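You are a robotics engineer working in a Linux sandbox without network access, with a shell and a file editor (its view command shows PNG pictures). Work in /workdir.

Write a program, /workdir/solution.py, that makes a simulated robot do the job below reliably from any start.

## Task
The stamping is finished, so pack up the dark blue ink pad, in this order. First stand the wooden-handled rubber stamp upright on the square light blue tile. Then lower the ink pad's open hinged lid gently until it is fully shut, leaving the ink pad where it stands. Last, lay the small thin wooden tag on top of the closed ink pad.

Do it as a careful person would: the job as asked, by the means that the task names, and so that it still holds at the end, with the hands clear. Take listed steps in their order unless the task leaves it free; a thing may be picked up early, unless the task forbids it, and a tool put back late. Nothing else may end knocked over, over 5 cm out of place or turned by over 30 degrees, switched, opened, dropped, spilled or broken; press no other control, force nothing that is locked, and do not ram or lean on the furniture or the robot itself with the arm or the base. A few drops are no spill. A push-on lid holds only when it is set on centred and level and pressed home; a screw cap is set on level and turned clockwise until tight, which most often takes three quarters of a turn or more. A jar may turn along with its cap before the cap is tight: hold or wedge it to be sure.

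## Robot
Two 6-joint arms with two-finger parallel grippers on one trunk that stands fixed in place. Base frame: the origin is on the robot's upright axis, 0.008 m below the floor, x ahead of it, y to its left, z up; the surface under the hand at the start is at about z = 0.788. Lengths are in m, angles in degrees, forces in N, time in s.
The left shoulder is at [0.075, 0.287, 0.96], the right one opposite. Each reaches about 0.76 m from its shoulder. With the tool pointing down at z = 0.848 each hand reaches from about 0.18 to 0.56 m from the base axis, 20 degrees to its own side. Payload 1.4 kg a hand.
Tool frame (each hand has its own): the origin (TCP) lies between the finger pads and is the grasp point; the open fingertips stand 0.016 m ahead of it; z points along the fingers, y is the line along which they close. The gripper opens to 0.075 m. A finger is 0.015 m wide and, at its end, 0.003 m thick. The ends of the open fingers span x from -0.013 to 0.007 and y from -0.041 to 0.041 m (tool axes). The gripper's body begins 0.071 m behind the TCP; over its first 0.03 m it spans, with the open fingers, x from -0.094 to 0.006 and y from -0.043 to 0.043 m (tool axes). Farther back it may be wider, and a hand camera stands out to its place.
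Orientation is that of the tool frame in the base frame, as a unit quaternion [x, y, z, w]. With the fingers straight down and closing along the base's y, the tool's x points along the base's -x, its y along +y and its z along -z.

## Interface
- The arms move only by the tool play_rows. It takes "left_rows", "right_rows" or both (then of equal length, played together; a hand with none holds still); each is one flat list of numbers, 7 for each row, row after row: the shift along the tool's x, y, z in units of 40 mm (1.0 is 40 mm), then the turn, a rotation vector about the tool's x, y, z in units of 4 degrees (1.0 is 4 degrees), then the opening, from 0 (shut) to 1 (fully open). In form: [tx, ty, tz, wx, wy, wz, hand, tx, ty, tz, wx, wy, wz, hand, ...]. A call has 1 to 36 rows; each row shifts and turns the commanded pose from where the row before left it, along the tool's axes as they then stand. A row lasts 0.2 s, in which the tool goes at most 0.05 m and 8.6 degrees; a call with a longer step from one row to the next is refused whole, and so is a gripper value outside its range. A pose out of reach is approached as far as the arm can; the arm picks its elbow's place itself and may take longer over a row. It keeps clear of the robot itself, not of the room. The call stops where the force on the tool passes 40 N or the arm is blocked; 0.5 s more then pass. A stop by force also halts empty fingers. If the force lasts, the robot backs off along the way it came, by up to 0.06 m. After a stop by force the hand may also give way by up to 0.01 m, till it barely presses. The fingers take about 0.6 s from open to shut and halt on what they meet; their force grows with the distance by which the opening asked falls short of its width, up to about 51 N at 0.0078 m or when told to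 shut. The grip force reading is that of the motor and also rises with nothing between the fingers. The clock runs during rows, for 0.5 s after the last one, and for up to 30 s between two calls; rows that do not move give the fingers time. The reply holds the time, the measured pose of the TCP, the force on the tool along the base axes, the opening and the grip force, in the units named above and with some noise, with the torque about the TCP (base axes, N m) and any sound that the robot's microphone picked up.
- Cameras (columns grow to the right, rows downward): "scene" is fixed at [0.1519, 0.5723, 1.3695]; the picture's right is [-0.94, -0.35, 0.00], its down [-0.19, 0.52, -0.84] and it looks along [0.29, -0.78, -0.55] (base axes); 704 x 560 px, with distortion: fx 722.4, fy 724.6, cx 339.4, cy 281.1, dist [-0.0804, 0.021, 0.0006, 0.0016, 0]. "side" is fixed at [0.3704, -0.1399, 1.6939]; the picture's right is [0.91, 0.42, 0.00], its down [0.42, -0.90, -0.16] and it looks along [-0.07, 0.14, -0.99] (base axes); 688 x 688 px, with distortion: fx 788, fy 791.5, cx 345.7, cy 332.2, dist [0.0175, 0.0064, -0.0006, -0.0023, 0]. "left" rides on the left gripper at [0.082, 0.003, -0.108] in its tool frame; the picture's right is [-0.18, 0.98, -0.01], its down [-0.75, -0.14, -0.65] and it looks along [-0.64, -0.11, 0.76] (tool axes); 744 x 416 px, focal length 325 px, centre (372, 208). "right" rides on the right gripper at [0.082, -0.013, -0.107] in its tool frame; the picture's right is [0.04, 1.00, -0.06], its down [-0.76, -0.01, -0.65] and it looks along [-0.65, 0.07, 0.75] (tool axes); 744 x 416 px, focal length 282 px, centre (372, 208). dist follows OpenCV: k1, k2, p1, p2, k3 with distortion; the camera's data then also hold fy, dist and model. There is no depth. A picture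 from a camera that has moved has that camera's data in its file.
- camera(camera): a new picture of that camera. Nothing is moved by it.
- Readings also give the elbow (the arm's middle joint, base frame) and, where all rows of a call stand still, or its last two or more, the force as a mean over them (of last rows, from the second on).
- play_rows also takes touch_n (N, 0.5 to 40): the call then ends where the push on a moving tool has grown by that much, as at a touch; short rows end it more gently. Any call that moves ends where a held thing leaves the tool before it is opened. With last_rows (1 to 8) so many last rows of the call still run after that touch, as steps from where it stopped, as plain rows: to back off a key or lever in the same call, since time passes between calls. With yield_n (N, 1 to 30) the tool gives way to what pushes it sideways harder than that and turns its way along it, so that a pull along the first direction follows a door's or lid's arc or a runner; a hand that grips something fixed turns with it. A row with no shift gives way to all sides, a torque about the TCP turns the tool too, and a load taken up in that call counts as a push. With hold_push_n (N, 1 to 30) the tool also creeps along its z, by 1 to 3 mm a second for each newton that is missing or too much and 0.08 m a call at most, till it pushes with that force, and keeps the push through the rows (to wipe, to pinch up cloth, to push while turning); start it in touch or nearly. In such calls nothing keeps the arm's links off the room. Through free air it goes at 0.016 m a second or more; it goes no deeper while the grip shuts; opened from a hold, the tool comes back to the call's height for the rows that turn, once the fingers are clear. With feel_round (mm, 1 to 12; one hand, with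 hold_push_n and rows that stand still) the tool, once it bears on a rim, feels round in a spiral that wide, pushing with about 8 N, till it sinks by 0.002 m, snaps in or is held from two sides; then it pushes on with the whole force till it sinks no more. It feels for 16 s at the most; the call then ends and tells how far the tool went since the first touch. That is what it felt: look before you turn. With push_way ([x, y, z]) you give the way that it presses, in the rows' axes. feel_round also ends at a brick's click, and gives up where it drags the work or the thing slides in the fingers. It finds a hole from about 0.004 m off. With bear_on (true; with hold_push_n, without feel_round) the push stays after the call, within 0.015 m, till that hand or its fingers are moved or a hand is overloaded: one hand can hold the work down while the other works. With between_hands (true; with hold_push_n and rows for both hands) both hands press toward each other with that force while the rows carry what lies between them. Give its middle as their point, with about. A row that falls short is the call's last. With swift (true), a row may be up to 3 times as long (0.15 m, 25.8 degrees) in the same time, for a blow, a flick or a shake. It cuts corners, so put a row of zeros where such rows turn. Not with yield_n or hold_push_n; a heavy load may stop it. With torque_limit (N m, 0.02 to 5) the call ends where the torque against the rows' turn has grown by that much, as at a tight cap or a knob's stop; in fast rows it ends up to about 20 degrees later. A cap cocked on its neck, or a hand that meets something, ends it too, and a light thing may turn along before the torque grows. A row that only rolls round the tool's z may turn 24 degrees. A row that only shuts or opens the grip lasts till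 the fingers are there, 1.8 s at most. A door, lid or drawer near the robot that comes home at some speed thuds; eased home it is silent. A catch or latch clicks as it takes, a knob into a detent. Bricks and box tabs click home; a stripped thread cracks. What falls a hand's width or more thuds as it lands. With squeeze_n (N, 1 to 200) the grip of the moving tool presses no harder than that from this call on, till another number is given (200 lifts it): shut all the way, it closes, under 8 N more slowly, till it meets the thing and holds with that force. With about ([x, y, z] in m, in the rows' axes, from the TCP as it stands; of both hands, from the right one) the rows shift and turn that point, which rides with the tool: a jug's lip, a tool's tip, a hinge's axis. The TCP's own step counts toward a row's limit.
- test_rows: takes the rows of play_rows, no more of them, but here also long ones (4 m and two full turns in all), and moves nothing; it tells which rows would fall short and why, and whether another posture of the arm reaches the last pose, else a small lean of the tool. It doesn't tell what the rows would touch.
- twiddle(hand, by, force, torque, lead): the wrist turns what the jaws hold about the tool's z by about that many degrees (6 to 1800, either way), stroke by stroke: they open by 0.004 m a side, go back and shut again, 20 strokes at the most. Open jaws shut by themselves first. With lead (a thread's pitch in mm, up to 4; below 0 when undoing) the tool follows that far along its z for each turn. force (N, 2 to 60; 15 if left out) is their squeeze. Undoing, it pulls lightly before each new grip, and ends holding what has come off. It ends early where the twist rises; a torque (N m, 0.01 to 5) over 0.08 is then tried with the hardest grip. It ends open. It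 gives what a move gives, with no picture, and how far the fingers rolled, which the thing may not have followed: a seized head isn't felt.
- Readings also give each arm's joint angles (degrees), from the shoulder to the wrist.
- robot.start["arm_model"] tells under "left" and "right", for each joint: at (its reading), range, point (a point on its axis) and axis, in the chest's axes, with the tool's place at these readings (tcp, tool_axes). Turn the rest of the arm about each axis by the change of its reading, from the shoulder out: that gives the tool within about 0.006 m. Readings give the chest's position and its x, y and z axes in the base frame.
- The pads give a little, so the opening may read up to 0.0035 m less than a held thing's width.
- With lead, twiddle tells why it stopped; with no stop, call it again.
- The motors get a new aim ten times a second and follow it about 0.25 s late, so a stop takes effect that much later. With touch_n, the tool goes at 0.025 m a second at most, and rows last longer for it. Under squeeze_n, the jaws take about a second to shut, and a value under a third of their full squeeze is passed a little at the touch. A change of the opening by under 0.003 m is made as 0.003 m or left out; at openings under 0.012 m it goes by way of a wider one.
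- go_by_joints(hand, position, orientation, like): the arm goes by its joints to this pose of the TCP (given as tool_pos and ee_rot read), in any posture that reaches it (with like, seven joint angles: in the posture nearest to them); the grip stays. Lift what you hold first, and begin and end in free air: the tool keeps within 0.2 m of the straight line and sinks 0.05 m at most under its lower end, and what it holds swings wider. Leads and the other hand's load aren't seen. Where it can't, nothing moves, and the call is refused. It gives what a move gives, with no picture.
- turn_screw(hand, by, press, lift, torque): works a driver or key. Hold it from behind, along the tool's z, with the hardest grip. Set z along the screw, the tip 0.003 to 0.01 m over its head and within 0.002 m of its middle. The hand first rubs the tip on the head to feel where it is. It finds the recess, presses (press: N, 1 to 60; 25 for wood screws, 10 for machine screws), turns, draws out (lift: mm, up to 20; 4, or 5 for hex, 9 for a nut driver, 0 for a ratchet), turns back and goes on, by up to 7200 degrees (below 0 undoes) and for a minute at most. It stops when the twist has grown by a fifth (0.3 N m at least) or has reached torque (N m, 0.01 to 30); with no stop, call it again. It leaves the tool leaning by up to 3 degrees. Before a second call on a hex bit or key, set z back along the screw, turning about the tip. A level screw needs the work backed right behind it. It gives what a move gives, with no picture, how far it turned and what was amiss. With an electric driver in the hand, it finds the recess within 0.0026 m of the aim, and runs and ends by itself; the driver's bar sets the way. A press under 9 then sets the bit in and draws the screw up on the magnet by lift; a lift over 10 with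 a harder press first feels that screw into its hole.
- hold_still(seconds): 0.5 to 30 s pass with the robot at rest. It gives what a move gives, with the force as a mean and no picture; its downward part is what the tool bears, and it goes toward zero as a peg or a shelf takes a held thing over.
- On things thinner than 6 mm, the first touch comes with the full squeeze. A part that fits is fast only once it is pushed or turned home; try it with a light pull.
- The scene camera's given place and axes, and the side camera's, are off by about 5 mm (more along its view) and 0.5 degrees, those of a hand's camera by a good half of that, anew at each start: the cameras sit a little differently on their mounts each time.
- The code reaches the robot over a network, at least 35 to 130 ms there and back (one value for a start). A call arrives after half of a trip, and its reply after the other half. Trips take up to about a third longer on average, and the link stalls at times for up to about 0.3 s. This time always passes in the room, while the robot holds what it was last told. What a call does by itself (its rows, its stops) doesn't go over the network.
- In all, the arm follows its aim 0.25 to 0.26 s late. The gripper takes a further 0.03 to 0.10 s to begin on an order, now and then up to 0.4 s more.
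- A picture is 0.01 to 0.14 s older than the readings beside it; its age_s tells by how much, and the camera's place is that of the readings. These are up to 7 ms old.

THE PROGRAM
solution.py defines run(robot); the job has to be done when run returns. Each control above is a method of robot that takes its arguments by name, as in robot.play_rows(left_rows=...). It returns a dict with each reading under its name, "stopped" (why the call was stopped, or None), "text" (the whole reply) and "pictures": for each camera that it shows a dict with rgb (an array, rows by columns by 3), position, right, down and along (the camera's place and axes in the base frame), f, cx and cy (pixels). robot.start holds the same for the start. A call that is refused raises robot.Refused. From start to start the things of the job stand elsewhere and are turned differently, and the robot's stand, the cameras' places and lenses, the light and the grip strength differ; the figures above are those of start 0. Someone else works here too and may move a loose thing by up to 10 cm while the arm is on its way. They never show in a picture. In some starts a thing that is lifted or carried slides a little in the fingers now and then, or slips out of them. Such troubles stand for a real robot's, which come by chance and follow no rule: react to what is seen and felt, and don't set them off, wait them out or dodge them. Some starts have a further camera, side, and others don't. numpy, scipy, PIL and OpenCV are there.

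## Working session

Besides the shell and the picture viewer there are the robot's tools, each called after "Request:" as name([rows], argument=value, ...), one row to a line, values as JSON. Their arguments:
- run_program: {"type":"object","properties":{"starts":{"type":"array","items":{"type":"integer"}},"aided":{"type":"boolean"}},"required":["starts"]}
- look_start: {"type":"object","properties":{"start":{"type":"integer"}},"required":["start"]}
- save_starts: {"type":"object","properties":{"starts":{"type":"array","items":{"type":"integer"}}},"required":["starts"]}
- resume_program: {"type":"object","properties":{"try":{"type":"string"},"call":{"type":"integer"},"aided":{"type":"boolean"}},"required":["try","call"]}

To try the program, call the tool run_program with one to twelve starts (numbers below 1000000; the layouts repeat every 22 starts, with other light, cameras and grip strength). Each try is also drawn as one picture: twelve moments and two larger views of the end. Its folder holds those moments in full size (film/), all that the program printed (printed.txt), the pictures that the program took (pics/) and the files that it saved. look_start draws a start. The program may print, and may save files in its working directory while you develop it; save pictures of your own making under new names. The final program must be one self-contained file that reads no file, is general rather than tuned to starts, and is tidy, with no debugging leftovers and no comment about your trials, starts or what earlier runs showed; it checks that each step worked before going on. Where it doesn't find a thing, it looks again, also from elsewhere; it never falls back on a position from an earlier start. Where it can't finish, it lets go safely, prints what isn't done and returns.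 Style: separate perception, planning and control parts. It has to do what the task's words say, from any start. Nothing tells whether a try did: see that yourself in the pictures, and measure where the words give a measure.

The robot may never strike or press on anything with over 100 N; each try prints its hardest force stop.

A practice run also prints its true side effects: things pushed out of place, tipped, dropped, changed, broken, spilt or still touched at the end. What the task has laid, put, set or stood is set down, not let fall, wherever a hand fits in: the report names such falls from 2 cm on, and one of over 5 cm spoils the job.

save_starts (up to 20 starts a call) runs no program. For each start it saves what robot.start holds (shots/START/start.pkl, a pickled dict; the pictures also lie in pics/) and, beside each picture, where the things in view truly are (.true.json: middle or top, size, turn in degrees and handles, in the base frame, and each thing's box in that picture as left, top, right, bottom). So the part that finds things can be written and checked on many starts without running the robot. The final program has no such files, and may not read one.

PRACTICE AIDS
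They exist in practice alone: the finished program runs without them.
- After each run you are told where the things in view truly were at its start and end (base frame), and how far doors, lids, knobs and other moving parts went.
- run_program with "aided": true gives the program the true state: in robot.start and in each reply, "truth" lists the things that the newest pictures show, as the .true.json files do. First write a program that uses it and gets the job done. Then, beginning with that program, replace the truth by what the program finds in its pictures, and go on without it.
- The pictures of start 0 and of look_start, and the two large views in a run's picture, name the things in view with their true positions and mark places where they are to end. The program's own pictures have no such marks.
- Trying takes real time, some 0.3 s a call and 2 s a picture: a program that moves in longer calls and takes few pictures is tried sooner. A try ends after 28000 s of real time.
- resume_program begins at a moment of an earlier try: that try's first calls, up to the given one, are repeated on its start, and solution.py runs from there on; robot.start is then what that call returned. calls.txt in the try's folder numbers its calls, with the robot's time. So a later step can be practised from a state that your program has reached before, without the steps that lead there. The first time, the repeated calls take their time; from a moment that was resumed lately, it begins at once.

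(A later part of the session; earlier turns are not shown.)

View /workdir/runs/044_start1031/film.png

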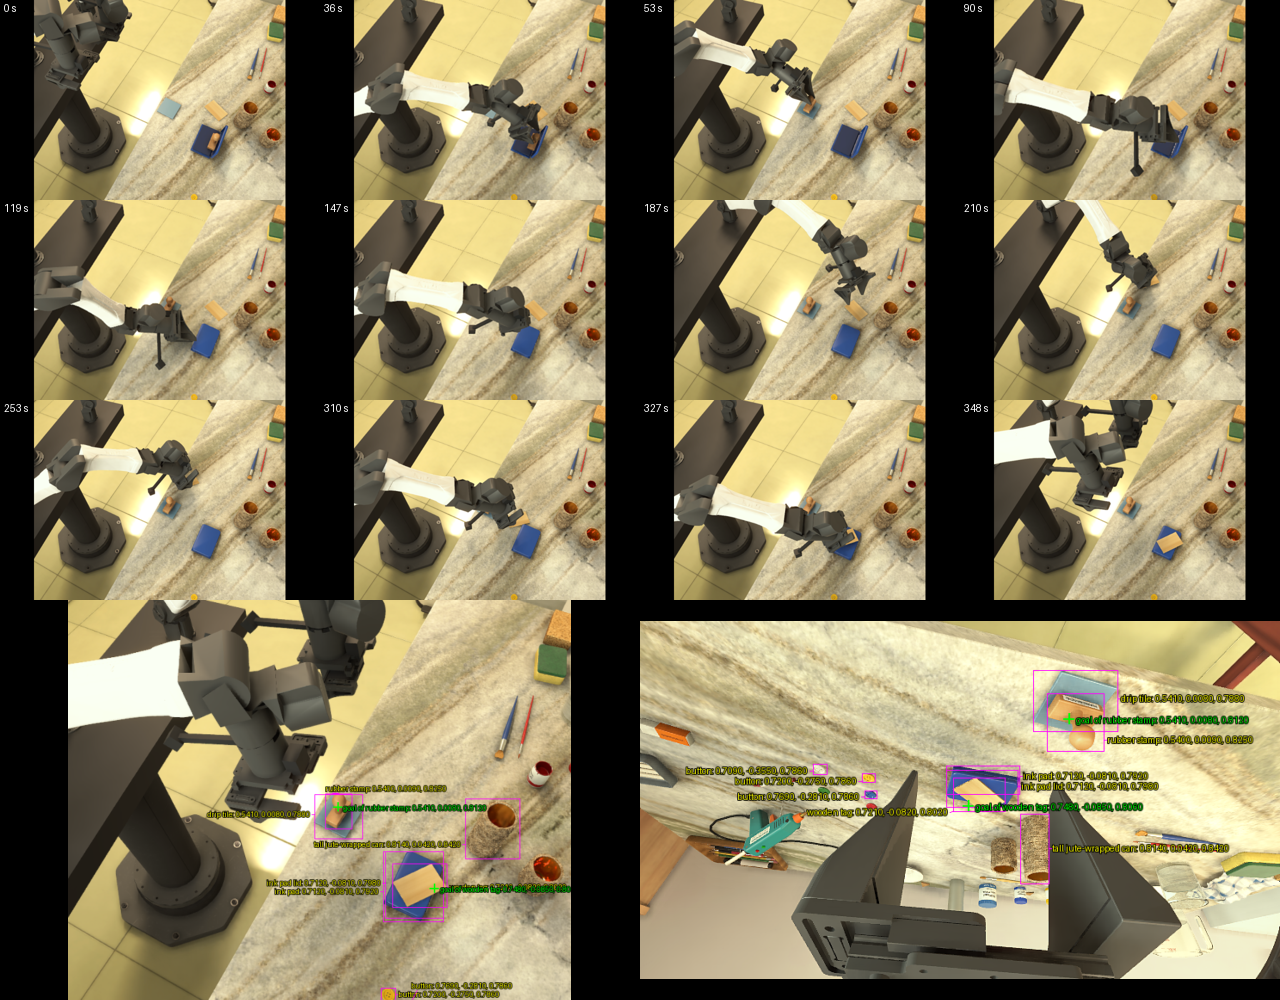

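View /workdir/runs/043_start1020/film.png

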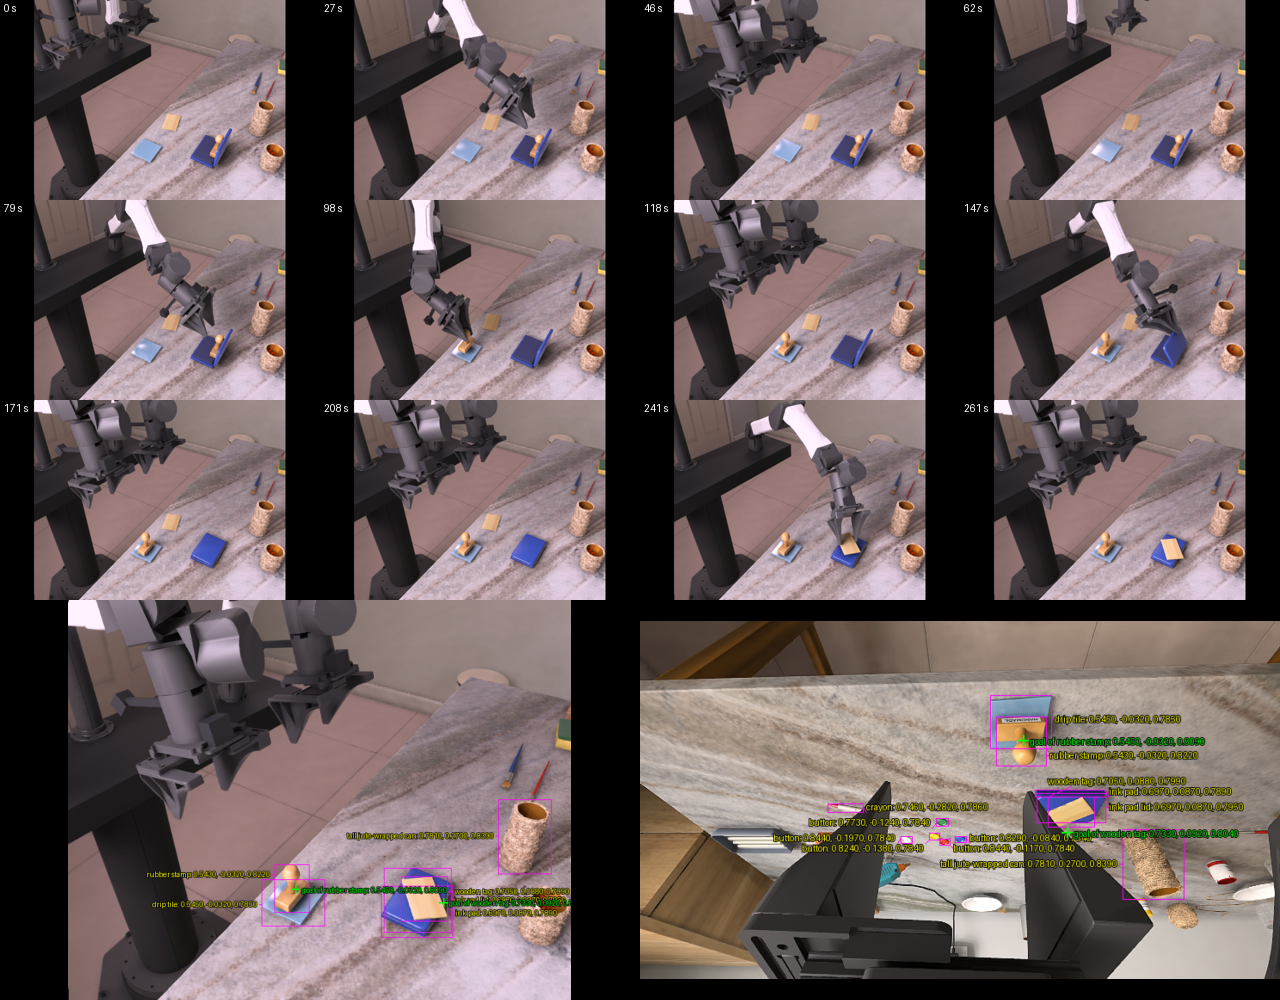

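View /workdir/runs/044_start1019/film.png

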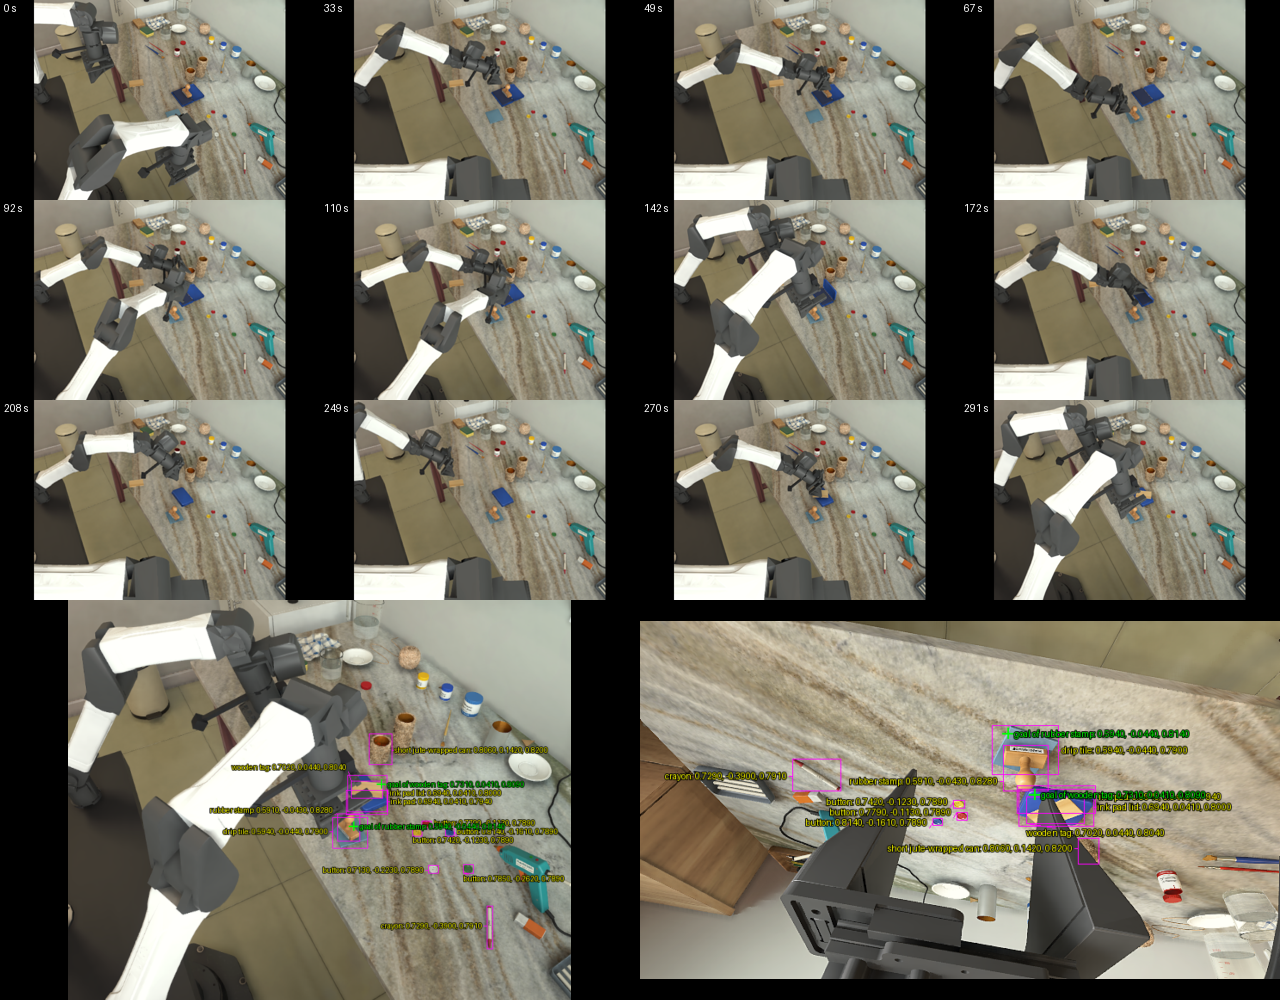

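```bash
cd /workdir && grep -H go_by_joints runs/04[34]_*/calls.txt; cmp solution.py final2.py && cmp solution.py runs/044_start1033/solution.py && echo "solution.py is the tried file"; grep -n "#" solution.py | grep -v "=====" | cut -c1-140
```

```text
runs/044_start1031/calls.txt:169 265.8 s go_by_joints
solution.py is the tried file
20:# Geometry
267:# Perception: cameras and the table top
476:# Perception: shapes of the things and fitting them to outlines
932:# Perception: the robot's own hand
1020:# Perception: what is known of the scene
1159:# Planning: weighing ways to hold the hand
1262:# Planning: moving the stamp and the tag
1397:# Planning: working the lid
1560:# Control: the arms
1751:# Control: the job
1812:    # ----- looking and getting about
1870:    # ----- the stamp and the tag
1961:    # ----- the lid
2019:            trailing = (arm.gap,) * 2 * (last == 70)  # the arm is slower than the fingers
```

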